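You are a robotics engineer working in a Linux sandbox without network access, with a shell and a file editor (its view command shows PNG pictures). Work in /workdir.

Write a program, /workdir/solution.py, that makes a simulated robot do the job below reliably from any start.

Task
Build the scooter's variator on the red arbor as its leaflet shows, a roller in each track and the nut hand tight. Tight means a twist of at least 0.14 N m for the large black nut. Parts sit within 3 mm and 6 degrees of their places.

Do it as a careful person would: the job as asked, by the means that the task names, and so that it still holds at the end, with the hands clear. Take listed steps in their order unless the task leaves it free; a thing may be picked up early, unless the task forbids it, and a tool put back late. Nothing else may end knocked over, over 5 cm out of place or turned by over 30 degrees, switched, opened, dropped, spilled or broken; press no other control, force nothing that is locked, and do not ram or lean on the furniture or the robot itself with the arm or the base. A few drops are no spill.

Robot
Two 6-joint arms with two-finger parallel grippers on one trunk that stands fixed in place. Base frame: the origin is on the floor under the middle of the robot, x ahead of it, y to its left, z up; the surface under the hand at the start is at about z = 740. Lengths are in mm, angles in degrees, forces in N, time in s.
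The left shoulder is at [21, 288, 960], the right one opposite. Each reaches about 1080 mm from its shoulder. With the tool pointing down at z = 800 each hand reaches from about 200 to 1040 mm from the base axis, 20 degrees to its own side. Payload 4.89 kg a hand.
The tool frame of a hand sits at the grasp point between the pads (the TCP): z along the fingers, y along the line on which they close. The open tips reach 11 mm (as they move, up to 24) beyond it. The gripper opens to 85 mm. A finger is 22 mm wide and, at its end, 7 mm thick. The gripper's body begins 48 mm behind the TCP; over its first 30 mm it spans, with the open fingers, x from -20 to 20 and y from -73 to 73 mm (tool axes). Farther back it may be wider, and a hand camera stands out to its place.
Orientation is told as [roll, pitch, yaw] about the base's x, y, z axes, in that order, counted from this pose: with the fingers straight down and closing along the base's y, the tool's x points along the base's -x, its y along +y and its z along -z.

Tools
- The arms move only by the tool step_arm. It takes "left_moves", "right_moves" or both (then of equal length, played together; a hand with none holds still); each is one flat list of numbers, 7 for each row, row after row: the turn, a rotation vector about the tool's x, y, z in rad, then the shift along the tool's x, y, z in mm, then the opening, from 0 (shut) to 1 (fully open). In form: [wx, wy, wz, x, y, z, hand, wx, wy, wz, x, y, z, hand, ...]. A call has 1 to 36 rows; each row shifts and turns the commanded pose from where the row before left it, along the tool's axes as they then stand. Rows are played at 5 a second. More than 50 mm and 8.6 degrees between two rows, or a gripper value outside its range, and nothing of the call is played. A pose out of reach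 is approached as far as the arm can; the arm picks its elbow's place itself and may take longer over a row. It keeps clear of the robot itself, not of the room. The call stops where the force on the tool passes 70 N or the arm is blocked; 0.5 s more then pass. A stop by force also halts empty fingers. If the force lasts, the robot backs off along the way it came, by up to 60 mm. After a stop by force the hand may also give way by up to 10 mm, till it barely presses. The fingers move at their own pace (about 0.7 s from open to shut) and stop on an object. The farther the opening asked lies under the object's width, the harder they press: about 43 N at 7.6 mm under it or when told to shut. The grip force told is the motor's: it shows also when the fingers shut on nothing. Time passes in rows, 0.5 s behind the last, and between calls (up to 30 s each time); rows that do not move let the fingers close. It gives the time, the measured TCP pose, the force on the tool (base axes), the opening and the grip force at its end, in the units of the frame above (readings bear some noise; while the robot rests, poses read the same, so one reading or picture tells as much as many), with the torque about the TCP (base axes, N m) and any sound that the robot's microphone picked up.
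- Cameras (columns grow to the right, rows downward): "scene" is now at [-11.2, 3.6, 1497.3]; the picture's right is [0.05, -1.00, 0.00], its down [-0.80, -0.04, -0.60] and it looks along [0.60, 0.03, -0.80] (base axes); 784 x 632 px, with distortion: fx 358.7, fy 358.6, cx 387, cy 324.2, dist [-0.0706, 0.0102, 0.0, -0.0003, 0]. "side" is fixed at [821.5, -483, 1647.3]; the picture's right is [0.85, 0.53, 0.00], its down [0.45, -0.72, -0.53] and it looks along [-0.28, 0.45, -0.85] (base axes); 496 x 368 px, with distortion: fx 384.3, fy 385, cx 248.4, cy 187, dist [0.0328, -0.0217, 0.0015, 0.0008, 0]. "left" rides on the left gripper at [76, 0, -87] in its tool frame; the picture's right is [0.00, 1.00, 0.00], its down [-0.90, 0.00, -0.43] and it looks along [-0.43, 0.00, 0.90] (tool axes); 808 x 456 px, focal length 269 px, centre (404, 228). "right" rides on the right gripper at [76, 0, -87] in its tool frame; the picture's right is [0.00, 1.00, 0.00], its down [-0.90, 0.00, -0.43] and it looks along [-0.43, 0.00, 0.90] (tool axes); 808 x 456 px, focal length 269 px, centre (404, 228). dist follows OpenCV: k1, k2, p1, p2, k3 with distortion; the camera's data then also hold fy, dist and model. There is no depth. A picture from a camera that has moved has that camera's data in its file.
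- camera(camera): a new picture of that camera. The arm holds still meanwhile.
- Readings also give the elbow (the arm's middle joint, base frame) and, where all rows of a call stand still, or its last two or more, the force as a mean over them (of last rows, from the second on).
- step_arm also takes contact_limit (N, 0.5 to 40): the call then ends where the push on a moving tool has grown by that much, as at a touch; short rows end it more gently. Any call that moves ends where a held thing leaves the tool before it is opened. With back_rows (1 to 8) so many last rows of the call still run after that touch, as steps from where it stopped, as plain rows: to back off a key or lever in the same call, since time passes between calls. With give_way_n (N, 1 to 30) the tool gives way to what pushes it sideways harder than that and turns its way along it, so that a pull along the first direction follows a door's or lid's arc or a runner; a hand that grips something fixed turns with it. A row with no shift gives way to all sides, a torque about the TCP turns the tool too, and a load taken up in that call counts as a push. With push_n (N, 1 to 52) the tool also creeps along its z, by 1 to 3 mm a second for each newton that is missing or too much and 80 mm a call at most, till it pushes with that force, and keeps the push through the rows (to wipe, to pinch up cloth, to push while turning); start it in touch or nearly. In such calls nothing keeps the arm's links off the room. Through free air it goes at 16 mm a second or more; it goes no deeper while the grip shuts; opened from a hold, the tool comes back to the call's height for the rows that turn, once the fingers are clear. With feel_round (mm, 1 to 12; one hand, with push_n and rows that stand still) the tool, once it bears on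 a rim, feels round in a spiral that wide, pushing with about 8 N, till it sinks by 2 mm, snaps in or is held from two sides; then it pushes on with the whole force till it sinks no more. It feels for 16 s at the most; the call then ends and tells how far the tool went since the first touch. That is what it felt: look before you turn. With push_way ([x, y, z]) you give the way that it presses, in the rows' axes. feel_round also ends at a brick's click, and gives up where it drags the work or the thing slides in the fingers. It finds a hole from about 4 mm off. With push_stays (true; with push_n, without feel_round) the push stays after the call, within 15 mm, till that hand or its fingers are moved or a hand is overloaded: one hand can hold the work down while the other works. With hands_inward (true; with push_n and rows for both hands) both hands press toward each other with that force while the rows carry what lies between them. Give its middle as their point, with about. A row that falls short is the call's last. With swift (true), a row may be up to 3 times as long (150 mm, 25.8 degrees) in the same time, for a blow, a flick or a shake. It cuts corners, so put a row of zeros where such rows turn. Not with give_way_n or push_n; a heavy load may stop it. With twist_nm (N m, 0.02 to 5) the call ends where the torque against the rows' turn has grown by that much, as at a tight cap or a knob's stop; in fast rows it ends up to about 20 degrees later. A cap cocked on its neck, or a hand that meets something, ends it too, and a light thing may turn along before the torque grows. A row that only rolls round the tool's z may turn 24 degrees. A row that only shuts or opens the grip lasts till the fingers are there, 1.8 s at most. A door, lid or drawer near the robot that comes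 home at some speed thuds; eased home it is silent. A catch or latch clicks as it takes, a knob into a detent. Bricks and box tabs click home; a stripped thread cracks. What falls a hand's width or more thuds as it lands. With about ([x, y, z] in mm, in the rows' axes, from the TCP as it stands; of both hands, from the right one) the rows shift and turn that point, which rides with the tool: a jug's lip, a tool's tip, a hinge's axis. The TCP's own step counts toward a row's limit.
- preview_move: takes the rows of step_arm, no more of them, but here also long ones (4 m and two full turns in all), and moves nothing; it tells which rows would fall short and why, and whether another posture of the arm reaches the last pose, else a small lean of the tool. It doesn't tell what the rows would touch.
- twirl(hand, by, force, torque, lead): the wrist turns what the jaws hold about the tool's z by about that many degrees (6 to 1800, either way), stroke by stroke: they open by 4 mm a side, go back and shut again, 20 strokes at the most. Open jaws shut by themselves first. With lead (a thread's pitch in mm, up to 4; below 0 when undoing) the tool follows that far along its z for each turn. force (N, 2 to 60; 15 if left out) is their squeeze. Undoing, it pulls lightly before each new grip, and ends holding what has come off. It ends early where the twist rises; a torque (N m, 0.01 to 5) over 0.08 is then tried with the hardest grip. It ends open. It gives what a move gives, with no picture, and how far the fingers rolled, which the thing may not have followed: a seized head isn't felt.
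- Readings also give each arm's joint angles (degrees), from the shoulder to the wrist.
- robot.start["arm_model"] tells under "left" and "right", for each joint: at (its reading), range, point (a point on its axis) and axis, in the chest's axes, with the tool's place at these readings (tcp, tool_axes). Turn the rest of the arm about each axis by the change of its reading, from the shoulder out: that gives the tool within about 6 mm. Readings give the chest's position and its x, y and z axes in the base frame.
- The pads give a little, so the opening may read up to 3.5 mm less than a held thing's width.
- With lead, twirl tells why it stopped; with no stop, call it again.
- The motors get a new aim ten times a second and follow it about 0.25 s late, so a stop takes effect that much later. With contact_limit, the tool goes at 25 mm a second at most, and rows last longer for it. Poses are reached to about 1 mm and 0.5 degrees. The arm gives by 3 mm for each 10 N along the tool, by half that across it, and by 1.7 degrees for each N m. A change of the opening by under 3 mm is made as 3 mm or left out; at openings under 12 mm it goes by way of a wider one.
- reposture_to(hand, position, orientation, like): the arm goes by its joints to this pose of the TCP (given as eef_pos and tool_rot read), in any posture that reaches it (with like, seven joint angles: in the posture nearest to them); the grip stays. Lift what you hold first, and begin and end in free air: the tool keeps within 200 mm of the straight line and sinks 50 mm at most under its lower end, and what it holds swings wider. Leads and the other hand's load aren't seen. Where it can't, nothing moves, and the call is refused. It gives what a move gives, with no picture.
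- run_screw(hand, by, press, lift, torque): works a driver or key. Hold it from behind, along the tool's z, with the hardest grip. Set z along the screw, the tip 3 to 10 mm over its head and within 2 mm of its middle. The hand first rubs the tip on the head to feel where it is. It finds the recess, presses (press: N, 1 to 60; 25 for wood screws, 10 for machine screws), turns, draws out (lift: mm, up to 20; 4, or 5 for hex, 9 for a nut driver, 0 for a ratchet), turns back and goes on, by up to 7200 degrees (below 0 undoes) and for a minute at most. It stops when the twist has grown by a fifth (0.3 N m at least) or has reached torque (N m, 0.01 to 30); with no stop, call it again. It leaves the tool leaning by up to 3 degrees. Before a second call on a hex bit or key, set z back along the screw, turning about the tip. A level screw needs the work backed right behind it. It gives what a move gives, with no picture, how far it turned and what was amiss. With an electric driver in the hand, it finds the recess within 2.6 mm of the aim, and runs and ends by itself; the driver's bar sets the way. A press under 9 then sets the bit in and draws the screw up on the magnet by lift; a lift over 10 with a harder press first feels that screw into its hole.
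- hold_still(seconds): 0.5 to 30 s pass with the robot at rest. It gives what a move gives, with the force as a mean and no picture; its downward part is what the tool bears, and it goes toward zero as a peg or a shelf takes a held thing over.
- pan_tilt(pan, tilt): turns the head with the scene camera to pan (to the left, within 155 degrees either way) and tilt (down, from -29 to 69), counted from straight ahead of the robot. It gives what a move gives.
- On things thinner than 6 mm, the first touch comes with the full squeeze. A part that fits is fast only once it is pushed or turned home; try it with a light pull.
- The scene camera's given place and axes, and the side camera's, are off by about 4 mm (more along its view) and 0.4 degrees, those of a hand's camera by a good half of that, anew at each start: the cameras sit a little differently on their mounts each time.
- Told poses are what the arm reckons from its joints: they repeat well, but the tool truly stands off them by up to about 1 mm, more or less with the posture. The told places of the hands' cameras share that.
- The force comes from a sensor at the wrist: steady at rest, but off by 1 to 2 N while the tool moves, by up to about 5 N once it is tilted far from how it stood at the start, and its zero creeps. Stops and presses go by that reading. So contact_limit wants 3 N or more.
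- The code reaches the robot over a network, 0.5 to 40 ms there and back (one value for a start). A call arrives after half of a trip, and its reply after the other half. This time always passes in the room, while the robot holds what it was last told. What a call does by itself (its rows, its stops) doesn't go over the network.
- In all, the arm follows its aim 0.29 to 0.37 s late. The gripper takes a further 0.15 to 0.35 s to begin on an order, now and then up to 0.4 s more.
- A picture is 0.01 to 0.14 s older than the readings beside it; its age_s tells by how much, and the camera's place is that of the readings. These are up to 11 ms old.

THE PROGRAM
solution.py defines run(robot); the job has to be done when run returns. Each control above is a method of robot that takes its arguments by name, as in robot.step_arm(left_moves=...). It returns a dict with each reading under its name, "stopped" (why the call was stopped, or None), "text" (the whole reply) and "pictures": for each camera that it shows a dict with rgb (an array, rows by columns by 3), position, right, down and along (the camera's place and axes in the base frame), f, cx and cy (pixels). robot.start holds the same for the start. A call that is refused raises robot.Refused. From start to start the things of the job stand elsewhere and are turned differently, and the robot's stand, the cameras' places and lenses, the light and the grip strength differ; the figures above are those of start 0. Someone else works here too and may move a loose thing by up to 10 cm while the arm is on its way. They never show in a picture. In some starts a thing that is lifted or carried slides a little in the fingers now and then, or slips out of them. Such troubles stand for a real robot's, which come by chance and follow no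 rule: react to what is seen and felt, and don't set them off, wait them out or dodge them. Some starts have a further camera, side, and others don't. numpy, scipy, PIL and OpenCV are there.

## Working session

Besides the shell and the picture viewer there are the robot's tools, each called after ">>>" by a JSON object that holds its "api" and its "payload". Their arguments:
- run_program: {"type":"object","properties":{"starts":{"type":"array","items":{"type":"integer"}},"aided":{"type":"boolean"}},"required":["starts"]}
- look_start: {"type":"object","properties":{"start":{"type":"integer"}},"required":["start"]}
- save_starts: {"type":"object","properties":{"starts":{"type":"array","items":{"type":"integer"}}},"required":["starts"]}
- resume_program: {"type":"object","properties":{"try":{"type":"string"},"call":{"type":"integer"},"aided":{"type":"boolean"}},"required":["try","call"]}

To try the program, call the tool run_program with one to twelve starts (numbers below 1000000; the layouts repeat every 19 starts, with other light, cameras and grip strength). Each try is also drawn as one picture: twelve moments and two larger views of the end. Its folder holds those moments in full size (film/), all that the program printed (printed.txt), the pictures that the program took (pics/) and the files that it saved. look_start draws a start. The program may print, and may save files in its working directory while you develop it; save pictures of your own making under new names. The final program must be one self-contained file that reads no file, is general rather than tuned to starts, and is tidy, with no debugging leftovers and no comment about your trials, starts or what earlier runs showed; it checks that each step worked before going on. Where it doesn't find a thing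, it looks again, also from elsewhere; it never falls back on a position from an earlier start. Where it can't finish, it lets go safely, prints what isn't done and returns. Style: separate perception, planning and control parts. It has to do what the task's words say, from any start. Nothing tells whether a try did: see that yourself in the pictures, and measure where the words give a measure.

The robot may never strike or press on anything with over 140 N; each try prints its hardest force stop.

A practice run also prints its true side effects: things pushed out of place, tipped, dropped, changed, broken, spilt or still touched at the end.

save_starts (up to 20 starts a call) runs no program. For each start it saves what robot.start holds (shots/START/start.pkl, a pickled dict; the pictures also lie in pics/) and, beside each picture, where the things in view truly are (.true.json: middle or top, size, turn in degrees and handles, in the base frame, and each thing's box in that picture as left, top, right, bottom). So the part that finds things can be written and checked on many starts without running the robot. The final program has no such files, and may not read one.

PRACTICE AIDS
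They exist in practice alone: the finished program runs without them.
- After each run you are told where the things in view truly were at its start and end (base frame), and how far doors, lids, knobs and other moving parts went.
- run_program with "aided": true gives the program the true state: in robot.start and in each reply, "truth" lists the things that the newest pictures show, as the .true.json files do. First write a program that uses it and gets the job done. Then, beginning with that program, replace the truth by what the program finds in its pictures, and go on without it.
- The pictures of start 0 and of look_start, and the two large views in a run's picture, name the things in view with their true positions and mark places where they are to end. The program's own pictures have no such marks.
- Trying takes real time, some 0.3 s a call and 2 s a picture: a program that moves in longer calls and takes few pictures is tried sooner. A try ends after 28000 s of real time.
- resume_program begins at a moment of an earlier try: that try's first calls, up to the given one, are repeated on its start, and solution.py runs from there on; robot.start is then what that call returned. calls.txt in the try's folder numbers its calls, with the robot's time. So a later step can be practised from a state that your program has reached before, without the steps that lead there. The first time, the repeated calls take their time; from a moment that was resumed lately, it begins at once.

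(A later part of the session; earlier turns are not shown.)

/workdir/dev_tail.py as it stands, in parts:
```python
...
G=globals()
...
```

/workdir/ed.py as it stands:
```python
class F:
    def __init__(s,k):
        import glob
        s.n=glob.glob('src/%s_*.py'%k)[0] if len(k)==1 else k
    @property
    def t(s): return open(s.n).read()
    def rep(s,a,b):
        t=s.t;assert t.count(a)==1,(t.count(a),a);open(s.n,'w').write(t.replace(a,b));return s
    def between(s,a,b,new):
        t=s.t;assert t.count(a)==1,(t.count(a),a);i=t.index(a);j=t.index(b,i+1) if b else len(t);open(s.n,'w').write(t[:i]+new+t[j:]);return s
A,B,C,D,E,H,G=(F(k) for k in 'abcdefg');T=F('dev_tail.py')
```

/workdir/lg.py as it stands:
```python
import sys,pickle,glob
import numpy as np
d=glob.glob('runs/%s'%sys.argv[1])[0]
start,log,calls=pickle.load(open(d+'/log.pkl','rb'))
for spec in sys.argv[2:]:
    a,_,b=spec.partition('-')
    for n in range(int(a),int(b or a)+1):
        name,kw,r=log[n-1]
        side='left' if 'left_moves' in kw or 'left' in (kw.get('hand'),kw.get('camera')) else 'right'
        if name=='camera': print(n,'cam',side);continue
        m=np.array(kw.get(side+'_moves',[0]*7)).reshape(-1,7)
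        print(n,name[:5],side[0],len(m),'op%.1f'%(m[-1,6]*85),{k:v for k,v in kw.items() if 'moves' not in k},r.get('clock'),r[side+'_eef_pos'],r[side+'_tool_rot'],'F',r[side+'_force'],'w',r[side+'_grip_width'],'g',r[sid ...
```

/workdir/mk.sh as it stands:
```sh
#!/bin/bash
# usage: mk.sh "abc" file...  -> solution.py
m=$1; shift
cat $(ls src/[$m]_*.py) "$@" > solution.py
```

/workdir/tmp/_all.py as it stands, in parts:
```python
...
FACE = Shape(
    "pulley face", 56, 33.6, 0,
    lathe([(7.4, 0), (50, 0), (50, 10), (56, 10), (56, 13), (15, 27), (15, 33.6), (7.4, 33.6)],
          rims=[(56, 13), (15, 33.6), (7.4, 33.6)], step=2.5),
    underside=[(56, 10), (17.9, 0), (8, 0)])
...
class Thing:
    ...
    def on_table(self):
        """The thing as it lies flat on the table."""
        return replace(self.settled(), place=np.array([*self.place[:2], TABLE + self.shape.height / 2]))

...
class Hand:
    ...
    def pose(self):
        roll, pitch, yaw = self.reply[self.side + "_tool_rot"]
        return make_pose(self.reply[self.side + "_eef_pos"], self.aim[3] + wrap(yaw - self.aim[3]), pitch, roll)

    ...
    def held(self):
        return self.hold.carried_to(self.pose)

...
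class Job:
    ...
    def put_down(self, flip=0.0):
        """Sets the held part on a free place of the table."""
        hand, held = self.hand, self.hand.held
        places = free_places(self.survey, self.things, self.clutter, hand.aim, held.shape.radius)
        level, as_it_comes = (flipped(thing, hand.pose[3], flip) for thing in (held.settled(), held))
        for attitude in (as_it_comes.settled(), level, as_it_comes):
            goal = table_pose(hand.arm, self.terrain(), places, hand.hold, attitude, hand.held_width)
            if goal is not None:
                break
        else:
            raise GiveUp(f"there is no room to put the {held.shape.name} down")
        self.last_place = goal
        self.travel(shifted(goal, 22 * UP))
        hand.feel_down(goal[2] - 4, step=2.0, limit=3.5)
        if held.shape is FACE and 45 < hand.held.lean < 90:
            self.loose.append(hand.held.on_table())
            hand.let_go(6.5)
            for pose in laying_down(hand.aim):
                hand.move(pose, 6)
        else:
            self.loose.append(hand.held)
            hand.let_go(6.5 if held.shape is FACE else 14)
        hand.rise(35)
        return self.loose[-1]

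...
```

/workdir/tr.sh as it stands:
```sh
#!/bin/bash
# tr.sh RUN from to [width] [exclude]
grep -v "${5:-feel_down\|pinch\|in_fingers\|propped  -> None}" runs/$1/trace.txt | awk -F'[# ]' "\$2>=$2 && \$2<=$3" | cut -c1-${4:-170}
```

View /workdir/runs/040_start103/film.png

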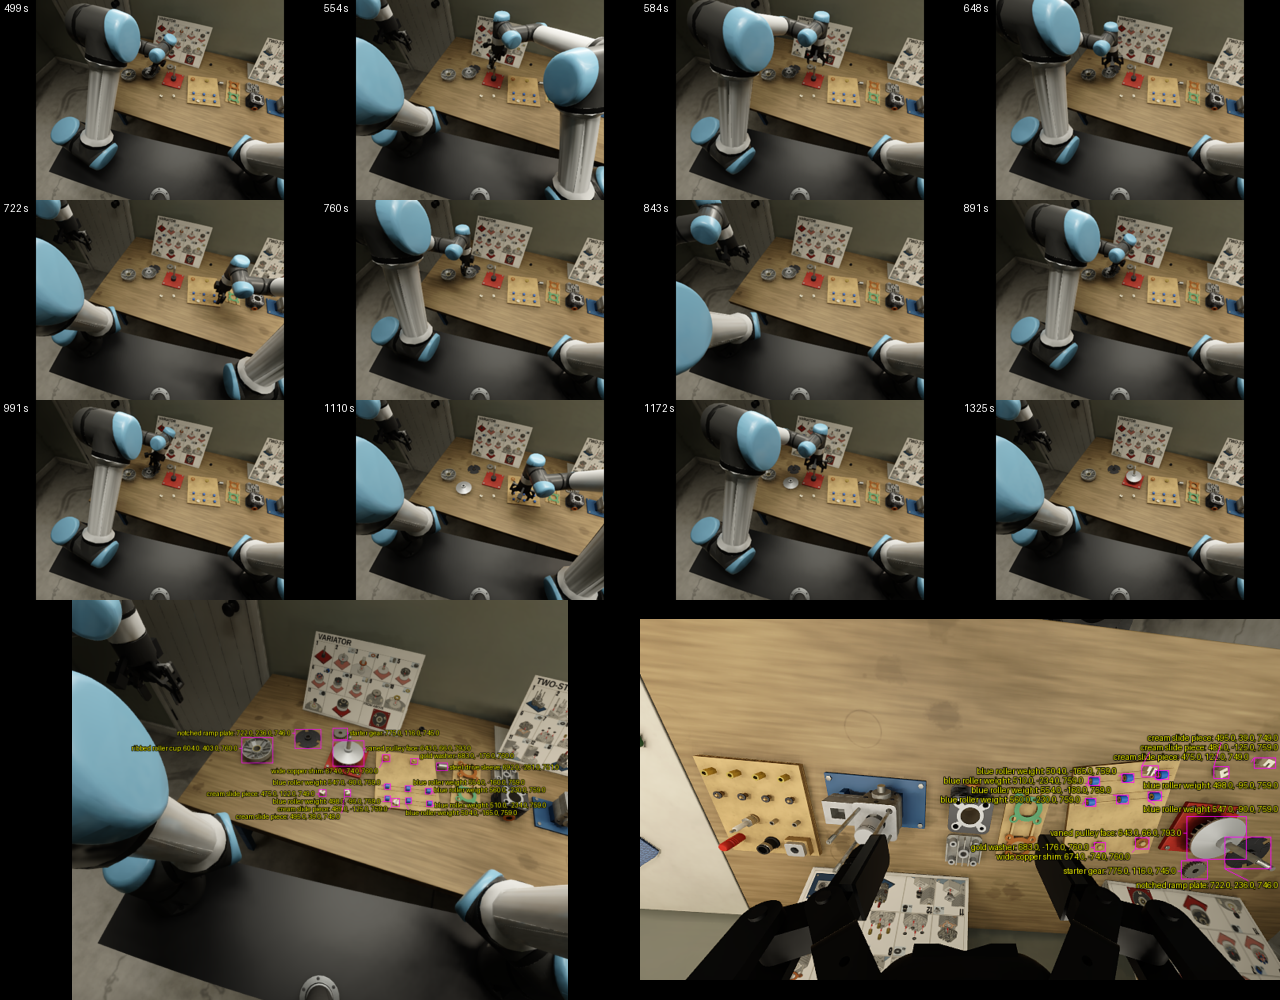

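```bash
cd /workdir && cat > tmp/e.py <<'EOF'
from ed import *
G.rep("self.loose.append(hand.held.on_table())","self.loose.append(replace(hand.held, place=hand.pose[:3]).on_table())")
EOF
PYTHONPATH=. python3 tmp/e.py && ./mk.sh a-g dev_tail.py && python3 -c "import solution"
```

```text
(no output)
```

>>> {"api": "run_program", "payload": {"starts": [138,139,140,141,142,143,144,145,146,147], "aided": true}}

```text
start 138: the program ran to its end; ended at 1745 s after 956 calls; force stops 0; side effects: none; picture: runs/041_start138/film.png
truly, at the start (base frame, mm): vaned pulley face middle [520.0, 131.0, 757.0], turned -91.0 degrees; ribbed roller cup middle [669.0, 312.0, 760.0], turned 69.0 degrees; notched ramp plate middle [682.0, 165.0, 746.0], turned 170.0 degrees; starter gear middle [848.0, 300.0, 745.0], turned 83.0 degrees; wide copper shim middle [733.0, -165.0, 760.0], turned -93.0 degrees; steel drive sleeve middle [614.0, 18.0, 765.0], turned 45.0 degrees; gold washer middle [728.0, -268.0, 760.0], turned -93.0 degrees; blue roller weight middle [555.0, -162.0, 759.0], turned -3.0 degrees; blue roller weight middle [552.0, -232.0, 759.0], turned -3.0 degrees; blue roller weight middle [549.0, -302.0, 759.0], turned -3.0 degrees; blue roller weight middle [605.0, -165.0, 759.0], turned -3.0 degrees; blue roller weight middle [602.0, -234.0, 759.0], turned -3.0 degrees; blue roller weight middle [599.0, -304.0, 759.0], turned -3.0 degrees; cream slide piece middle [487.0, -53.0, 749.0], turned -92.0 degrees; cream slide piece middle [807.0, -270.0, 749.0], turned 88.0 degrees; cream slide piece middle [605.0, -32.0, 759.0], turned -114.0 degrees
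truly, at the end (base frame, mm): vaned pulley face middle [635.0, -10.0, 793.0], turned -91.0 degrees; ribbed roller cup middle [634.0, -9.0, 831.0], turned 28.0 degrees; notched ramp plate middle [635.0, -11.0, 847.0], turned 148.0 degrees; starter gear middle [635.0, -11.0, 858.0], turned 50.0 degrees; wide copper shim middle [635.0, -10.0, 810.0], turned -88.0 degrees; steel drive sleeve middle [635.0, -10.0, 826.0], turned -1.0 degrees; gold washer middle [634.0, -10.0, 864.0], turned -44.0 degrees; blue roller weight middle [660.0, 4.0, 831.0], turned 28.0 degrees; blue roller weight middle [634.0, -38.0, 831.0], turned -92.0 degrees; blue roller weight middle [635.0, 20.0, 831.0], turned 88.0 degrees; blue roller weight middle [609.0, -23.0, 831.0], turned -152.0 degrees; blue roller weight middle [659.0, -24.0, 831.0], turned -32.0 degrees; blue roller weight middle [609.0, 5.0, 831.0], turned 148.0 degrees; cream slide piece middle [657.0, 26.0, 846.0], turned 58.0 degrees; cream slide piece middle [655.0, -48.0, 846.0], turned -61.0 degrees; cream slide piece middle [591.0, -9.0, 846.0], turned 178.0 degrees
The variator is built and its nut is hand tight.
calls 956 real 2455 cpu 156 {'ste': 1690, 'cam': 177, 'twi': 230} setbacks 3

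start 139: the program ran to its end; ended at 1432 s after 738 calls; force stops 0; side effects: none; picture: runs/041_start139/film.png
truly, at the start (base frame, mm): vaned pulley face middle [494.0, 177.0, 757.0], turned 58.0 degrees; ribbed roller cup middle [576.0, 410.0, 760.0], turned 77.0 degrees; notched ramp plate middle [689.0, 164.0, 746.0], turned 65.0 degrees; starter gear middle [859.0, 334.0, 745.0], turned -28.0 degrees; wide copper shim middle [699.0, -145.0, 760.0], turned -93.0 degrees; steel drive sleeve middle [662.0, -41.0, 755.0], turned 121.0 degrees; gold washer middle [694.0, -248.0, 760.0], turned -93.0 degrees; blue roller weight middle [522.0, -140.0, 759.0], turned -3.0 degrees; blue roller weight middle [518.0, -210.0, 759.0], turned -3.0 degrees; blue roller weight middle [514.0, -280.0, 759.0], turned -3.0 degrees; blue roller weight middle [572.0, -143.0, 759.0], turned -3.0 degrees; blue roller weight middle [568.0, -213.0, 759.0], turned -3.0 degrees; blue roller weight middle [564.0, -283.0, 759.0], turned -3.0 degrees; cream slide piece middle [438.0, 6.0, 749.0], turned -176.0 degrees; cream slide piece middle [725.0, -8.0, 749.0], turned 125.0 degrees; cream slide piece middle [749.0, -61.0, 749.0], turned 22.0 degrees
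truly, at the end (base frame, mm): vaned pulley face middle [579.0, 35.0, 793.0], turned 47.0 degrees; ribbed roller cup middle [579.0, 35.0, 831.0], turned 33.0 degrees; notched ramp plate middle [579.0, 35.0, 847.0], turned 33.0 degrees; starter gear middle [579.0, 35.0, 858.0], turned -7.0 degrees; wide copper shim middle [579.0, 35.0, 810.0], turned -76.0 degrees; steel drive sleeve middle [579.0, 35.0, 826.0], turned 149.0 degrees; gold washer middle [578.0, 35.0, 864.0], turned -129.0 degrees; blue roller weight middle [580.0, 6.0, 831.0], turned -87.0 degrees; blue roller weight middle [605.0, 21.0, 831.0], turned -27.0 degrees; blue roller weight middle [578.0, 64.0, 831.0], turned 93.0 degrees; blue roller weight middle [555.0, 20.0, 831.0], turned -147.0 degrees; blue roller weight middle [603.0, 51.0, 831.0], turned 33.0 degrees; blue roller weight middle [553.0, 48.0, 831.0], turned 152.0 degrees; cream slide piece middle [536.0, 33.0, 846.0], turned -177.0 degrees; cream slide piece middle [599.0, 74.0, 846.0], turned 62.0 degrees; cream slide piece middle [602.0, -1.0, 846.0], turned -57.0 degrees
The variator is built and its nut is hand tight.
calls 738 real 2088 cpu 94 {'ste': 1425, 'cam': 129, 'twi': 266} setbacks 0

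start 140: the program ran to its end; ended at 1378 s after 756 calls; force stops 0; side effects: none; picture: runs/041_start140/film.png
truly, at the start (base frame, mm): vaned pulley face middle [430.0, 72.0, 757.0], turned -50.0 degrees; ribbed roller cup middle [526.0, 415.0, 760.0], turned 86.0 degrees; notched ramp plate middle [731.0, 112.0, 746.0], turned 150.0 degrees; starter gear middle [688.0, 312.0, 745.0], turned -5.0 degrees; wide copper shim middle [730.0, -184.0, 760.0], turned -94.0 degrees; steel drive sleeve middle [413.0, -230.0, 755.0], turned 70.0 degrees; gold washer middle [722.0, -287.0, 760.0], turned -94.0 degrees; blue roller weight middle [553.0, -175.0, 759.0], turned -4.0 degrees; blue roller weight middle [547.0, -245.0, 759.0], turned -4.0 degrees; blue roller weight middle [542.0, -315.0, 759.0], turned -4.0 degrees; blue roller weight middle [603.0, -179.0, 759.0], turned -4.0 degrees; blue roller weight middle [597.0, -249.0, 759.0], turned -4.0 degrees; blue roller weight middle [592.0, -319.0, 759.0], turned -4.0 degrees; cream slide piece middle [576.0, 27.0, 759.0], turned -90.0 degrees; cream slide piece middle [731.0, -108.0, 749.0], turned 103.0 degrees; cream slide piece middle [744.0, -16.0, 749.0], turned 133.0 degrees
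truly, at the end (base frame, mm): vaned pulley face middle [599.0, 3.0, 793.0], turned -47.0 degrees; ribbed roller cup middle [599.0, 4.0, 831.0], turned 27.0 degrees; notched ramp plate middle [599.0, 3.0, 847.0], turned 147.0 degrees; starter gear middle [598.0, 3.0, 858.0], turned -32.0 degrees; wide copper shim middle [598.0, 2.0, 810.0], turned -86.0 degrees; steel drive sleeve middle [599.0, 3.0, 826.0], turned 96.0 degrees; gold washer middle [598.0, 2.0, 864.0], turned -44.0 degrees; blue roller weight middle [625.0, 17.0, 831.0], turned 27.0 degrees; blue roller weight middle [598.0, -25.0, 831.0], turned -96.0 degrees; blue roller weight middle [600.0, 32.0, 831.0], turned 88.0 degrees; blue roller weight middle [573.0, -9.0, 831.0], turned -152.0 degrees; blue roller weight middle [624.0, -12.0, 831.0], turned -33.0 degrees; blue roller weight middle [574.0, 18.0, 831.0], turned 149.0 degrees; cream slide piece middle [619.0, -35.0, 846.0], turned -62.0 degrees; cream slide piece middle [622.0, 39.0, 846.0], turned 58.0 degrees; cream slide piece middle [556.0, 5.0, 846.0], turned 177.0 degrees
The variator is built and its nut is hand tight.
calls 756 real 1976 cpu 91 {'ste': 1335, 'cam': 120, 'twi': 255} setbacks 0

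start 141: the program ran to its end; ended at 1724 s after 886 calls; force stops 0; side effects: none; picture: runs/041_start141/film.png
truly, at the start (base frame, mm): vaned pulley face middle [557.0, 226.0, 757.0], turned 11.0 degrees; ribbed roller cup middle [605.0, 403.0, 760.0], turned 159.0 degrees; notched ramp plate middle [720.0, 236.0, 746.0], turned -9.0 degrees; starter gear middle [775.0, 115.0, 745.0], turned -180.0 degrees; wide copper shim middle [674.0, -74.0, 760.0], turned -85.0 degrees; steel drive sleeve middle [692.0, -281.0, 751.0], turned 6.0 degrees; gold washer middle [683.0, -176.0, 760.0], turned -85.0 degrees; blue roller weight middle [498.0, -95.0, 759.0], turned 5.0 degrees; blue roller weight middle [504.0, -165.0, 759.0], turned 5.0 degrees; blue roller weight middle [510.0, -234.0, 759.0], turned 5.0 degrees; blue roller weight middle [547.0, -90.0, 759.0], turned 5.0 degrees; blue roller weight middle [554.0, -160.0, 759.0], turned 5.0 degrees; blue roller weight middle [560.0, -230.0, 759.0], turned 5.0 degrees; cream slide piece middle [680.0, 92.0, 759.0], turned -119.0 degrees; cream slide piece middle [489.0, -125.0, 759.0], turned -175.0 degrees; cream slide piece middle [755.0, 38.0, 749.0], turned 133.0 degrees
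truly, at the end (base frame, mm): vaned pulley face middle [643.0, 67.0, 793.0], turned 6.0 degrees; ribbed roller cup middle [644.0, 67.0, 831.0], turned 148.0 degrees; notched ramp plate middle [644.0, 66.0, 847.0], turned -93.0 degrees; starter gear middle [644.0, 66.0, 858.0], turned -177.0 degrees; wide copper shim middle [643.0, 67.0, 810.0], turned -81.0 degrees; gold washer middle [643.0, 66.0, 864.0], turned -78.0 degrees; blue roller weight middle [643.0, 38.0, 831.0], turned -92.0 degrees; blue roller weight middle [669.0, 51.0, 831.0], turned -33.0 degrees; blue roller weight middle [646.0, 96.0, 831.0], turned 89.0 degrees; blue roller weight middle [618.0, 54.0, 831.0], turned -153.0 degrees; blue roller weight middle [670.0, 80.0, 831.0], turned 28.0 degrees; blue roller weight middle [620.0, 82.0, 831.0], turned 148.0 degrees; cream slide piece middle [664.0, 28.0, 846.0], turned -62.0 degrees; cream slide piece middle [667.0, 102.0, 846.0], turned 57.0 degrees; cream slide piece middle [601.0, 69.0, 846.0], turned 178.0 degrees; large black nut middle [643.0, 66.0, 872.0], turned -54.0 degrees
The variator is built and its nut is hand tight.
calls 886 real 2430 cpu 125 {'ste': 1709, 'cam': 165, 'twi': 233} setbacks 0

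start 142: the program ran to its end; ended at 1551 s after 840 calls; force stops 0; side effects: none; picture: runs/041_start142/film.png
truly, at the start (base frame, mm): vaned pulley face middle [442.0, 91.0, 757.0], turned 124.0 degrees; ribbed roller cup middle [555.0, 283.0, 760.0], turned 56.0 degrees; notched ramp plate middle [743.0, 114.0, 746.0], turned -170.0 degrees; starter gear middle [829.0, 277.0, 745.0], turned 73.0 degrees; wide copper shim middle [709.0, -158.0, 760.0], turned -95.0 degrees; steel drive sleeve middle [379.0, -184.0, 755.0], turned -43.0 degrees; gold washer middle [700.0, -260.0, 760.0], turned -95.0 degrees; blue roller weight middle [531.0, -147.0, 759.0], turned -5.0 degrees; blue roller weight middle [525.0, -217.0, 759.0], turned -5.0 degrees; blue roller weight middle [519.0, -287.0, 759.0], turned -5.0 degrees; blue roller weight middle [581.0, -152.0, 759.0], turned -5.0 degrees; blue roller weight middle [575.0, -221.0, 759.0], turned -5.0 degrees; blue roller weight middle [569.0, -291.0, 759.0], turned -5.0 degrees; cream slide piece middle [674.0, 109.0, 749.0], turned 94.0 degrees; cream slide piece middle [766.0, -107.0, 749.0], turned -119.0 degrees; cream slide piece middle [490.0, -61.0, 749.0], turned -141.0 degrees
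truly, at the end (base frame, mm): vaned pulley face middle [605.0, 14.0, 793.0], turned 101.0 degrees; ribbed roller cup middle [605.0, 15.0, 831.0], turned 29.0 degrees; notched ramp plate middle [605.0, 15.0, 847.0], turned 148.0 degrees; starter gear middle [605.0, 15.0, 858.0], turned 39.0 degrees; wide copper shim middle [605.0, 14.0, 810.0], turned -79.0 degrees; steel drive sleeve middle [605.0, 15.0, 826.0], turned -34.0 degrees; gold washer middle [605.0, 15.0, 864.0], turned -88.0 degrees; blue roller weight middle [630.0, 30.0, 831.0], turned 28.0 degrees; blue roller weight middle [630.0, 1.0, 831.0], turned -31.0 degrees; blue roller weight middle [605.0, 44.0, 831.0], turned 89.0 degrees; blue roller weight middle [579.0, 2.0, 831.0], turned -151.0 degrees; blue roller weight middle [604.0, -14.0, 831.0], turned -91.0 degrees; blue roller weight middle [580.0, 29.0, 831.0], turned 148.0 degrees; cream slide piece middle [626.0, -23.0, 846.0], turned -62.0 degrees; cream slide piece middle [627.0, 51.0, 846.0], turned 59.0 degrees; cream slide piece middle [562.0, 16.0, 846.0], turned 179.0 degrees
The variator is built and its nut is hand tight.
calls 840 real 2247 cpu 112 {'ste': 1571, 'cam': 139, 'twi': 260} setbacks 2

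start 143: the program ran to its end; ended at 1738 s after 947 calls; force stops 0; side effects: none; picture: runs/041_start143/film.png
truly, at the start (base frame, mm): vaned pulley face middle [737.0, 57.0, 757.0], turned 114.0 degrees; ribbed roller cup middle [469.0, 366.0, 760.0], turned 67.0 degrees; notched ramp plate middle [399.0, 106.0, 746.0], turned 22.0 degrees; starter gear middle [811.0, 319.0, 745.0], turned 135.0 degrees; wide copper shim middle [753.0, -131.0, 760.0], turned -87.0 degrees; steel drive sleeve middle [902.0, -204.0, 755.0], turned 61.0 degrees; gold washer middle [759.0, -233.0, 760.0], turned -87.0 degrees; blue roller weight middle [576.0, -146.0, 759.0], turned 3.0 degrees; blue roller weight middle [580.0, -216.0, 759.0], turned 3.0 degrees; blue roller weight middle [584.0, -286.0, 759.0], turned 3.0 degrees; blue roller weight middle [626.0, -143.0, 759.0], turned 3.0 degrees; blue roller weight middle [630.0, -213.0, 759.0], turned 3.0 degrees; blue roller weight middle [634.0, -283.0, 759.0], turned 3.0 degrees; cream slide piece middle [836.0, -212.0, 749.0], turned 177.0 degrees; cream slide piece middle [411.0, -26.0, 749.0], turned -133.0 degrees; cream slide piece middle [726.0, -282.0, 759.0], turned 169.0 degrees
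truly, at the end (base frame, mm): vaned pulley face middle [617.0, 22.0, 793.0], turned 101.0 degrees; ribbed roller cup middle [617.0, 23.0, 831.0], turned 30.0 degrees; notched ramp plate middle [617.0, 22.0, 847.0], turned 30.0 degrees; starter gear middle [616.0, 22.0, 858.0], turned 108.0 degrees; wide copper shim middle [617.0, 21.0, 810.0], turned -89.0 degrees; steel drive sleeve middle [617.0, 22.0, 826.0], turned -1.0 degrees; gold washer middle [616.0, 22.0, 864.0], turned -1.0 degrees; blue roller weight middle [642.0, 8.0, 831.0], turned -30.0 degrees; blue roller weight middle [617.0, -6.0, 831.0], turned -90.0 degrees; blue roller weight middle [617.0, 52.0, 831.0], turned -92.0 degrees; blue roller weight middle [592.0, 8.0, 831.0], turned -150.0 degrees; blue roller weight middle [642.0, 37.0, 831.0], turned 30.0 degrees; blue roller weight middle [592.0, 36.0, 831.0], turned 150.0 degrees; cream slide piece middle [638.0, -14.0, 846.0], turned -60.0 degrees; cream slide piece middle [574.0, 22.0, 846.0], turned 180.0 degrees; cream slide piece middle [639.0, 60.0, 846.0], turned 58.0 degrees
The variator is built and its nut is hand tight.
calls 947 real 2556 cpu 215 {'ste': 1680, 'cam': 158, 'twi': 233} setbacks 1

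start 144: the program ran to its end; ended at 1553 s after 800 calls; force stops 0; side effects: none; picture: runs/041_start144/film.png
truly, at the start (base frame, mm): vaned pulley face middle [587.0, 147.0, 757.0], turned 143.0 degrees; ribbed roller cup middle [659.0, 353.0, 760.0], turned 150.0 degrees; notched ramp plate middle [737.0, 206.0, 746.0], turned -88.0 degrees; starter gear middle [810.0, 370.0, 745.0], turned 69.0 degrees; wide copper shim middle [757.0, -174.0, 760.0], turned -78.0 degrees; steel drive sleeve middle [795.0, -73.0, 755.0], turned 139.0 degrees; gold washer middle [778.0, -275.0, 760.0], turned -78.0 degrees; blue roller weight middle [584.0, -214.0, 759.0], turned 12.0 degrees; blue roller weight middle [598.0, -283.0, 759.0], turned 12.0 degrees; blue roller weight middle [612.0, -352.0, 759.0], turned 12.0 degrees; blue roller weight middle [633.0, -204.0, 759.0], turned 12.0 degrees; blue roller weight middle [647.0, -273.0, 759.0], turned 12.0 degrees; blue roller weight middle [661.0, -342.0, 759.0], turned 12.0 degrees; cream slide piece middle [621.0, -67.0, 759.0], turned -18.0 degrees; cream slide piece middle [749.0, 95.0, 749.0], turned 83.0 degrees; cream slide piece middle [550.0, -117.0, 749.0], turned 144.0 degrees
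truly, at the end (base frame, mm): vaned pulley face middle [665.0, -18.0, 793.0], turned 134.0 degrees; ribbed roller cup middle [666.0, -19.0, 831.0], turned 153.0 degrees; notched ramp plate middle [665.0, -19.0, 847.0], turned -88.0 degrees; starter gear middle [665.0, -19.0, 858.0], turned 41.0 degrees; wide copper shim middle [665.0, -18.0, 810.0], turned -41.0 degrees; steel drive sleeve middle [666.0, -19.0, 826.0], turned 131.0 degrees; gold washer middle [665.0, -19.0, 864.0], turned -132.0 degrees; blue roller weight middle [642.0, -34.0, 831.0], turned -147.0 degrees; blue roller weight middle [640.0, -6.0, 831.0], turned 153.0 degrees; blue roller weight middle [664.0, 10.0, 831.0], turned 93.0 degrees; blue roller weight middle [690.0, -3.0, 831.0], turned 33.0 degrees; blue roller weight middle [692.0, -32.0, 831.0], turned -27.0 degrees; blue roller weight middle [668.0, -48.0, 831.0], turned -87.0 degrees; cream slide piece middle [689.0, -54.0, 846.0], turned -57.0 degrees; cream slide piece middle [623.0, -20.0, 846.0], turned -177.0 degrees; cream slide piece middle [686.0, 19.0, 846.0], turned 62.0 degrees
The variator is built and its nut is hand tight.
calls 800 real 2379 cpu 250 {'ste': 1475, 'cam': 134, 'twi': 236} setbacks 0

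start 145: the program ran to its end; ended at 1502 s after 853 calls; force stops 0; side effects: none; picture: runs/041_start145/film.png
truly, at the start (base frame, mm): vaned pulley face middle [501.0, 128.0, 757.0], turned 132.0 degrees; ribbed roller cup middle [635.0, 450.0, 760.0], turned 96.0 degrees; notched ramp plate middle [782.0, 237.0, 746.0], turned 20.0 degrees; starter gear middle [651.0, 237.0, 745.0], turned 13.0 degrees; wide copper shim middle [774.0, -69.0, 760.0], turned -92.0 degrees; steel drive sleeve middle [801.0, 132.0, 755.0], turned 50.0 degrees; gold washer middle [770.0, -172.0, 760.0], turned -92.0 degrees; blue roller weight middle [596.0, -68.0, 759.0], turned -2.0 degrees; blue roller weight middle [594.0, -138.0, 759.0], turned -2.0 degrees; blue roller weight middle [591.0, -208.0, 759.0], turned -2.0 degrees; blue roller weight middle [646.0, -70.0, 759.0], turned -2.0 degrees; blue roller weight middle [644.0, -140.0, 759.0], turned -2.0 degrees; blue roller weight middle [641.0, -210.0, 759.0], turned -2.0 degrees; cream slide piece middle [893.0, -202.0, 749.0], turned 16.0 degrees; cream slide piece middle [482.0, -199.0, 749.0], turned 107.0 degrees; cream slide piece middle [791.0, 72.0, 749.0], turned 89.0 degrees
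truly, at the end (base frame, mm): vaned pulley face middle [683.0, 90.0, 793.0], turned 142.0 degrees; ribbed roller cup middle [683.0, 91.0, 831.0], turned 29.0 degrees; notched ramp plate middle [683.0, 91.0, 847.0], turned 28.0 degrees; starter gear middle [683.0, 91.0, 858.0], turned 4.0 degrees; wide copper shim middle [682.0, 91.0, 810.0], turned -83.0 degrees; steel drive sleeve middle [682.0, 91.0, 826.0], turned 52.0 degrees; gold washer middle [682.0, 91.0, 864.0], turned 0.0 degrees; blue roller weight middle [657.0, 105.0, 831.0], turned 149.0 degrees; blue roller weight middle [682.0, 62.0, 831.0], turned -91.0 degrees; blue roller weight middle [684.0, 120.0, 831.0], turned 88.0 degrees; blue roller weight middle [707.0, 76.0, 831.0], turned -31.0 degrees; blue roller weight middle [657.0, 77.0, 831.0], turned -151.0 degrees; blue roller weight middle [708.0, 104.0, 831.0], turned 29.0 degrees; cream slide piece middle [705.0, 128.0, 846.0], turned 59.0 degrees; cream slide piece middle [640.0, 92.0, 846.0], turned 178.0 degrees; cream slide piece middle [703.0, 53.0, 846.0], turned -62.0 degrees
The variator is built and its nut is hand tight.
calls 853 real 2249 cpu 135 {'ste': 1512, 'cam': 166, 'twi': 251} setbacks 1

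start 146: the program ran to its end; ended at 1716 s after 982 calls; force stops 0; side effects: none; picture: runs/041_start146/film.png
truly, at the start (base frame, mm): vaned pulley face middle [571.0, 137.0, 757.0], turned -179.0 degrees; ribbed roller cup middle [549.0, 324.0, 760.0], turned -120.0 degrees; notched ramp plate middle [753.0, -2.0, 746.0], turned -173.0 degrees; starter gear middle [712.0, 212.0, 745.0], turned -75.0 degrees; wide copper shim middle [764.0, -189.0, 760.0], turned -86.0 degrees; steel drive sleeve middle [533.0, -93.0, 751.0], turned -86.0 degrees; gold washer middle [771.0, -292.0, 760.0], turned -86.0 degrees; blue roller weight middle [587.0, -206.0, 759.0], turned 4.0 degrees; blue roller weight middle [592.0, -276.0, 759.0], turned 4.0 degrees; blue roller weight middle [597.0, -346.0, 759.0], turned 4.0 degrees; blue roller weight middle [637.0, -203.0, 759.0], turned 4.0 degrees; blue roller weight middle [642.0, -272.0, 759.0], turned 4.0 degrees; blue roller weight middle [647.0, -342.0, 759.0], turned 4.0 degrees; cream slide piece middle [603.0, -230.0, 759.0], turned 4.0 degrees; cream slide piece middle [864.0, -313.0, 749.0], turned 111.0 degrees; cream slide piece middle [529.0, -380.0, 749.0], turned 156.0 degrees
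truly, at the end (base frame, mm): vaned pulley face middle [626.0, -38.0, 793.0], turned 176.0 degrees; ribbed roller cup middle [625.0, -39.0, 831.0], turned 151.0 degrees; notched ramp plate middle [626.0, -39.0, 847.0], turned 151.0 degrees; starter gear middle [626.0, -38.0, 858.0], turned -102.0 degrees; wide copper shim middle [626.0, -38.0, 810.0], turned -85.0 degrees; steel drive sleeve middle [626.0, -38.0, 826.0], turned -85.0 degrees; gold washer middle [627.0, -38.0, 864.0], turned -46.0 degrees; blue roller weight middle [601.0, -54.0, 831.0], turned -149.0 degrees; blue roller weight middle [626.0, -68.0, 831.0], turned -88.0 degrees; blue roller weight middle [625.0, -10.0, 831.0], turned 91.0 degrees; blue roller weight middle [650.0, -24.0, 831.0], turned 32.0 degrees; blue roller weight middle [651.0, -52.0, 831.0], turned -29.0 degrees; blue roller weight middle [600.0, -26.0, 831.0], turned 151.0 degrees; cream slide piece middle [583.0, -39.0, 846.0], turned -178.0 degrees; cream slide piece middle [647.0, -1.0, 846.0], turned 62.0 degrees; cream slide piece middle [648.0, -75.0, 846.0], turned -59.0 degrees
The variator is built and its nut is hand tight.
calls 982 real 2449 cpu 127 {'ste': 1757, 'cam': 165, 'twi': 228} setbacks 3

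start 147: the program ran to its end; ended at 1772 s after 949 calls; force stops 0; side effects: none; picture: runs/041_start147/film.png
truly, at the start (base frame, mm): vaned pulley face middle [490.0, 132.0, 757.0], turned 77.0 degrees; ribbed roller cup middle [830.0, 436.0, 760.0], turned 16.0 degrees; notched ramp plate middle [742.0, 261.0, 746.0], turned -100.0 degrees; starter gear middle [604.0, 253.0, 745.0], turned 111.0 degrees; wide copper shim middle [797.0, -33.0, 760.0], turned -83.0 degrees; steel drive sleeve middle [560.0, -171.0, 755.0], turned 112.0 degrees; gold washer middle [809.0, -135.0, 760.0], turned -83.0 degrees; blue roller weight middle [621.0, -60.0, 759.0], turned 7.0 degrees; blue roller weight middle [630.0, -129.0, 759.0], turned 7.0 degrees; blue roller weight middle [638.0, -199.0, 759.0], turned 7.0 degrees; blue roller weight middle [671.0, -54.0, 759.0], turned 7.0 degrees; blue roller weight middle [679.0, -123.0, 759.0], turned 7.0 degrees; blue roller weight middle [688.0, -192.0, 759.0], turned 7.0 degrees; cream slide piece middle [709.0, 251.0, 750.0], turned -41.0 degrees; cream slide piece middle [746.0, 16.0, 749.0], turned 160.0 degrees; cream slide piece middle [913.0, -162.0, 749.0], turned -163.0 degrees
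truly, at the end (base frame, mm): vaned pulley face middle [651.0, 110.0, 793.0], turned 54.0 degrees; ribbed roller cup middle [652.0, 111.0, 831.0], turned 35.0 degrees; notched ramp plate middle [651.0, 110.0, 847.0], turned -85.0 degrees; starter gear middle [652.0, 110.0, 858.0], turned 104.0 degrees; wide copper shim middle [651.0, 110.0, 810.0], turned -81.0 degrees; steel drive sleeve middle [652.0, 111.0, 826.0], turned 128.0 degrees; gold washer middle [651.0, 110.0, 864.0], turned -121.0 degrees; blue roller weight middle [626.0, 123.0, 831.0], turned 155.0 degrees; blue roller weight middle [655.0, 82.0, 831.0], turned -85.0 degrees; blue roller weight middle [649.0, 140.0, 831.0], turned 95.0 degrees; blue roller weight middle [678.0, 98.0, 831.0], turned -25.0 degrees; blue roller weight middle [628.0, 95.0, 831.0], turned -145.0 degrees; blue roller weight middle [677.0, 127.0, 831.0], turned 35.0 degrees; cream slide piece middle [677.0, 75.0, 846.0], turned -55.0 degrees; cream slide piece middle [609.0, 107.0, 845.0], turned -175.0 degrees; cream slide piece middle [670.0, 148.0, 846.0], turned 66.0 degrees
The variator is built and its nut is hand tight.
calls 949 real 2528 cpu 164 {'ste': 1754, 'cam': 158, 'twi': 248} setbacks 2
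```

```bash
cd /workdir && for r in runs/041_*; do echo $r; grep -E "SETBACK|STOP" $r/trace.txt | cut -c1-150; grep -E "read_stack" $r/trace.txt | tail -1 | cut -c1-150; done; cat t42.py | head -20
```

```text
runs/041_start138
#178 SETBACK the fingers did not get hold of the drive sleeve
#290   STOP stopped in row 4 (left hand): the held thing left the tool; the commanded pose is now the measured one
#291 SETBACK a part has slipped out of the fingers
#789   STOP stopped in row 1 (left hand): the held thing left the tool; the commanded pose is now the measured one
#790 SETBACK a part has slipped out of the fingers
#947   STOP the twist at the wrist rose to the torque asked for
#955   read_stack  -> [] [<nut [635.0, -10.7, 870.9] y-173.5 l0.9 s0.63 ~ld washer[1.0, -0.7, 6.9] y-44 t0>]
runs/041_start139
#729   STOP the twist at the wrist rose to the torque asked for
#737   read_stack  -> [] [<nut [578.6, 34.3, 871.2] y144.4 l0.4 s0.64 ~ld washer[0.6, -0.7, 7.2] y-129 t0>]
runs/041_start140
#747   STOP the twist at the wrist rose to the torque asked for
#755   read_stack  -> [] [<nut [598.6, 2.4, 871.1] y173.4 l0.8 s0.68 ~ld washer[0.6, 0.4, 7.1] y-44 t0>]
runs/041_start141
#877   STOP the twist at the wrist rose to the torque asked for
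#885   read_stack  -> [] [<nut [643.1, 65.9, 870.3] y155.7 l0.4 s0.67 ~ld washer[0.1, -0.1, 6.3] y-78 t0>]
runs/041_start142
#689 SETBACK the fingers did not get hold of the starter gear
#696 SETBACK the starter gear is not where it was
#831   STOP the twist at the wrist rose to the torque asked for
#839   read_stack  -> [] [<nut [605.5, 14.4, 871.8] y150.2 l0.3 s0.65 ~ld washer[0.5, -0.6, 7.8] y-88 t0>]
runs/041_start143
#572   STOP stopped in row 10 (right hand): the held thing left the tool; the commanded pose is now the measured one
#573 SETBACK a part has slipped out of the fingers
#938   STOP the twist at the wrist rose to the torque asked for
#946   read_stack  -> [] [<nut [616.9, 21.5, 870.6] y-175.7 l0.4 s0.65 ~ld washer[0.9, -0.5, 6.6] y-1 t0>]
runs/041_start144
#791   STOP the twist at the wrist rose to the torque asked for
#799   read_stack  -> [] [<nut [665.5, -18.4, 870.6] y-173.9 l1.7 s0.62 ~ld washer[0.5, 0.6, 6.6] y-132 t0>]
runs/041_start145
#609   STOP stopped in row 5 (right hand): the held thing left the tool; the commanded pose is now the measured one
#610 SETBACK a part has slipped out of the fingers
#844   STOP the twist at the wrist rose to the torque asked for
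#852   read_stack  -> [] [<nut [682.6, 91.0, 870.6] y-178.4 l0.7 s0.62 ~ld washer[0.6, -0.0, 6.6] y0 t0>]
runs/041_start146
#456   STOP stopped in row 9 (right hand): the held thing left the tool; the commanded pose is now the measured one
#457 SETBACK a part has slipped out of the fingers
#566 SETBACK the roller is not where it was
#900   STOP stopped in row 10 (right hand): the held thing left the tool; the commanded pose is now the measured one
#901 SETBACK a part has slipped out of the fingers
#973   STOP the twist at the wrist rose to the torque asked for
#981   read_stack  -> [] [<nut [626.0, -37.1, 870.9] y-176.8 l0.0 s0.64 ~ld washer[-1.0, 0.9, 6.9] y-46 t0>]
runs/041_start147
#268 SETBACK the roller cup is not where it was
#596   STOP stopped in row 4 (left hand): the held thing left the tool; the commanded pose is now the measured one
#597 SETBACK a part has slipped out of the fingers
#940   STOP the twist at the wrist rose to the torque asked for
#948   read_stack  -> [] [<nut [651.4, 110.5, 871.2] y158.0 l0.1 s0.68 ~ld washer[0.4, 0.5, 7.2] y-121 t0>]
import pickle,glob,sys
for f in sorted(glob.glob('runs/0[23][0-9]_*/log.pkl')):
    if f[5:8]<'026': continue
    st,log,calls=pickle.load(open(f,'rb'))
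    tw=[(i+1,kw,q) for i,(n,kw,q) in enumerate(log) if n=='twirl']
    for i,kw,q in tw:
        h=kw['hand'];p=log[i-2][2]
        print(f[5:-8],i,kw['by'],'z %.1f->%.1f'%(p[h+'_eef_pos'][2],q[h+'_eef_pos'][2]),q.get('fingers rolled'),q.get('strokes'),(q['stopped'] or '')[:25],{k:v for k,v in q.items() if 'sound' in k or 'heard' in k},end=' | ') if q['stopped'] else print('.',q.get('fingers rolled'),end=' ')
    if tw: print()
```

```bash
cd /workdir && ./tr.sh 041_start138 160 215 200; echo; ./tr.sh 041_start142 670 700 200
```

```text
#169   examine [[614.7, 17.9, 764.6]] -> <sleeve [614.7, 17.8, 764.1] y0.0 l0.0 s0.75 ~ve sleeve[0.7, -0.2, -0.9] y45 t0> 
#169 pick [{r [614.7, 17.8, 785.1, -50.9, 0.0] w23/37 c2.2 f0}]
#178 SETBACK the fingers did not get hold of the drive sleeve
#185   examine [[614.7, 17.8, 764.1]] -> <sleeve [614.3, 18.0, 764.7] y0.0 l0.1 s0.71 ~ve sleeve[0.3, -0.0, -0.3] y45 t0> 
#185 pick [{l [609.1, 22.8, 784.4, -42.8, -20.0] w23/37 c1.5 f0}]
#196 put_down [0]
#207   examine [[520.0, 130.6, 756.8]] -> <face [520.4, 131.2, 756.4] y-0.0 l0.1 s0.86 ~lley face[0.4, 0.2, -0.6] y-91 t0> 
#207 pick [{l [520.5, 131.2, 791.2, -18.6, 0.1] w30/44 c0.0 f0}]

#672   read_stack  -> [] [<piece [562.4, 15.8, 845.8] y179.6 l1.1 s0.66 ~ide piece[0.4, -0.2, -0.2] y179 t0> <piece [626.5, -22.6, 845.7] y-60.4 l1.6 s0.56 ~ide piece[0.5, -0.6, -0.3] y-61 t0> <piece 
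#672 do_step [gear]
#680   examine [[828.3, 277.2, 745.0]] -> <gear [829.0, 277.5, 745.1] y7.3 l0.1 s0.64 ~rter gear[-0.0, 0.5, 0.1] y73 t0> 
#680 pick [{l [829.0, 277.5, 762.2, -2.7, -0.1] w56/70 c0.0 f0}]
#689 SETBACK the fingers did not get hold of the starter gear
#696   examine [[829.0, 277.5, 745.1]] -> None 
#696 SETBACK the starter gear is not where it was
#696 survey_table []
```

```bash
cd /workdir && grep -E "^#17[0-9] " runs/041_start138/trace.txt | cut -c1-200; grep -E "^#68[0-9] |^#7[3-5][0-9] " runs/041_start142/trace.txt | cut -c1-200; python3 lg.py 041_start138 170-178 | cut -c1-220; python3 lg.py 041_start142 681-689 | cut -c1-220
```

```text
#176   feel_down [785.1] -> 14.2 [615.6, 18.1, 799.3, -50.8, -0.2, 0.1] F[-0.7, -0.2, 0.9] w36.8
#178 SETBACK the fingers did not get hold of the drive sleeve
#680   examine [[828.3, 277.2, 745.0]] -> <gear [829.0, 277.5, 745.1] y7.3 l0.1 s0.64 ~rter gear[-0.0, 0.5, 0.1] y73 t0> 
#680 pick [{l [829.0, 277.5, 762.2, -2.7, -0.1] w56/70 c0.0 f0}]
#686   feel_down [762.2] -> 0.7 [829.4, 277.7, 762.9, -2.5, -0.1, 0.1] F[-0.2, -0.7, 0.5] w70.1
#687   pinch [55.5] -> False (55.5, 8.0, 0.0) w48.0 g0.0 F[-0.3, -0.3, 0.3]
#689 SETBACK the fingers did not get hold of the starter gear
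#736   fallen_part [gear] -> <gear [572.5, 11.7, 774.2] y91.8 l40.3 s0.15> 
#743   examine [[844.7, 372.7, 745.0]] -> <gear [844.8, 373.2, 744.8] y8.9 l0.1 s0.64 ~rter gear[-0.2, 0.2, -0.2] y74 t0> 
#743 pick [{l [844.8, 373.1, 761.9, 8.9, -0.1] w56/70 c0.0 f0}]
#751   feel_down [761.9] -> 0.3 [845.0, 373.6, 762.2, 9.1, 0.1, 0.1] F[0.1, -0.6, 0.3] w70.1
#752   pinch [55.5] -> True 
#754   in_fingers  -> <gear [844.7, 373.7, 744.7] y9.1 l0.2 s0.63 ~rter gear[-0.3, -0.3, -0.3] y75 t0> w55.5 in tool [0.2, -0.0, 17.6]
170 step_ r 2 op36.8 {} 309.4 [615.2, 18.7, 918.6] [0.0, 0.0, -104.7] F [-0.1, -0.2, -0.2] w 36.8 g 0.1  
171 step_ r 16 op36.8 {} 313.4 [615.0, 18.9, 826.7] [-0.1, 0.0, -50.8] F [0.5, -0.5, 0.4] w 36.8 g 0.2  
172 step_ r 1 op36.8 {} 314.2 [615.1, 18.9, 826.7] [0.0, -0.1, -50.8] F [0.2, -0.4, 0.5] w 36.8 g 0.1  
173 cam right
174 step_ r 1 op36.8 {} 315.3 [614.9, 17.9, 826.8] [0.0, 0.0, -50.8] F [0.2, -0.3, 0.7] w 36.8 g 0.0  
175 step_ r 14 op36.8 {'contact_limit': 4.5} 318.1 [615.1, 18.1, 799.4] [0.0, -0.1, -50.8] F [-0.5, 0.0, 1.5] w 36.8 g 0.1 stopped in row 12 (right hand): the force on the tool changed by as much as was asked; the 
176 step_ r 5 op36.8 {'contact_limit': 7.0} 319.3 [615.6, 18.1, 799.3] [0.1, -0.2, -50.8] F [-0.7, -0.2, 0.9] w 36.8 g 0.0 stopped in row 3 (right hand): the force on the tool changed by as much as was asked; the  
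177 step_ r 3 op36.8 {} 320.6 [615.7, 18.1, 799.3] [0.0, -0.1, -50.8] F [-0.5, -0.2, 1.0] w 36.8 g 0.0  
178 step_ r 3 op36.8 {} 321.9 [615.3, 17.8, 839.2] [0.0, -0.1, -50.8] F [0.5, -0.2, 0.3] w 37.2 g 0.0  
681 step_ l 2 op69.5 {} 1135.9 [828.6, 276.7, 811.6] [0.0, -0.1, -89.9] F [0.1, -0.7, -0.1] w 70.1 g 0.1  
682 step_ l 13 op69.5 {'contact_limit': 20.0} 1139.3 [829.2, 277.8, 804.4] [0.1, -0.1, -2.5] F [0.1, -0.5, 0.1] w 70.1 g 0.1  
683 step_ l 1 op69.5 {} 1140.2 [829.2, 277.8, 804.4] [0.1, -0.1, -2.5] F [-0.1, -0.7, 0.2] w 70.1 g 0.1  
684 cam left
685 step_ l 1 op69.5 {} 1141.2 [829.2, 277.8, 804.4] [0.1, -0.1, -2.5] F [-0.3, -0.9, 0.2] w 70.1 g 0.0  
686 step_ l 15 op69.5 {'contact_limit': 4.5} 1144.9 [829.4, 277.7, 762.9] [0.1, -0.1, -2.5] F [-0.2, -0.7, 0.5] w 70.1 g 0.0  
687 step_ l 3 op47.5 {} 1146.9 [829.4, 277.6, 762.9] [0.1, -0.1, -2.5] F [-0.3, -0.3, 0.3] w 48.0 g 0.0  
688 step_ l 3 op69.5 {} 1148.6 [829.3, 277.6, 762.9] [0.1, -0.1, -2.5] F [-0.5, -0.8, 0.4] w 70.1 g 0.1  
689 step_ l 3 op69.5 {} 1149.9 [829.4, 277.8, 802.3] [0.1, -0.1, -2.5] F [-0.6, -0.7, -0.7] w 70.1 g 0.0  
```

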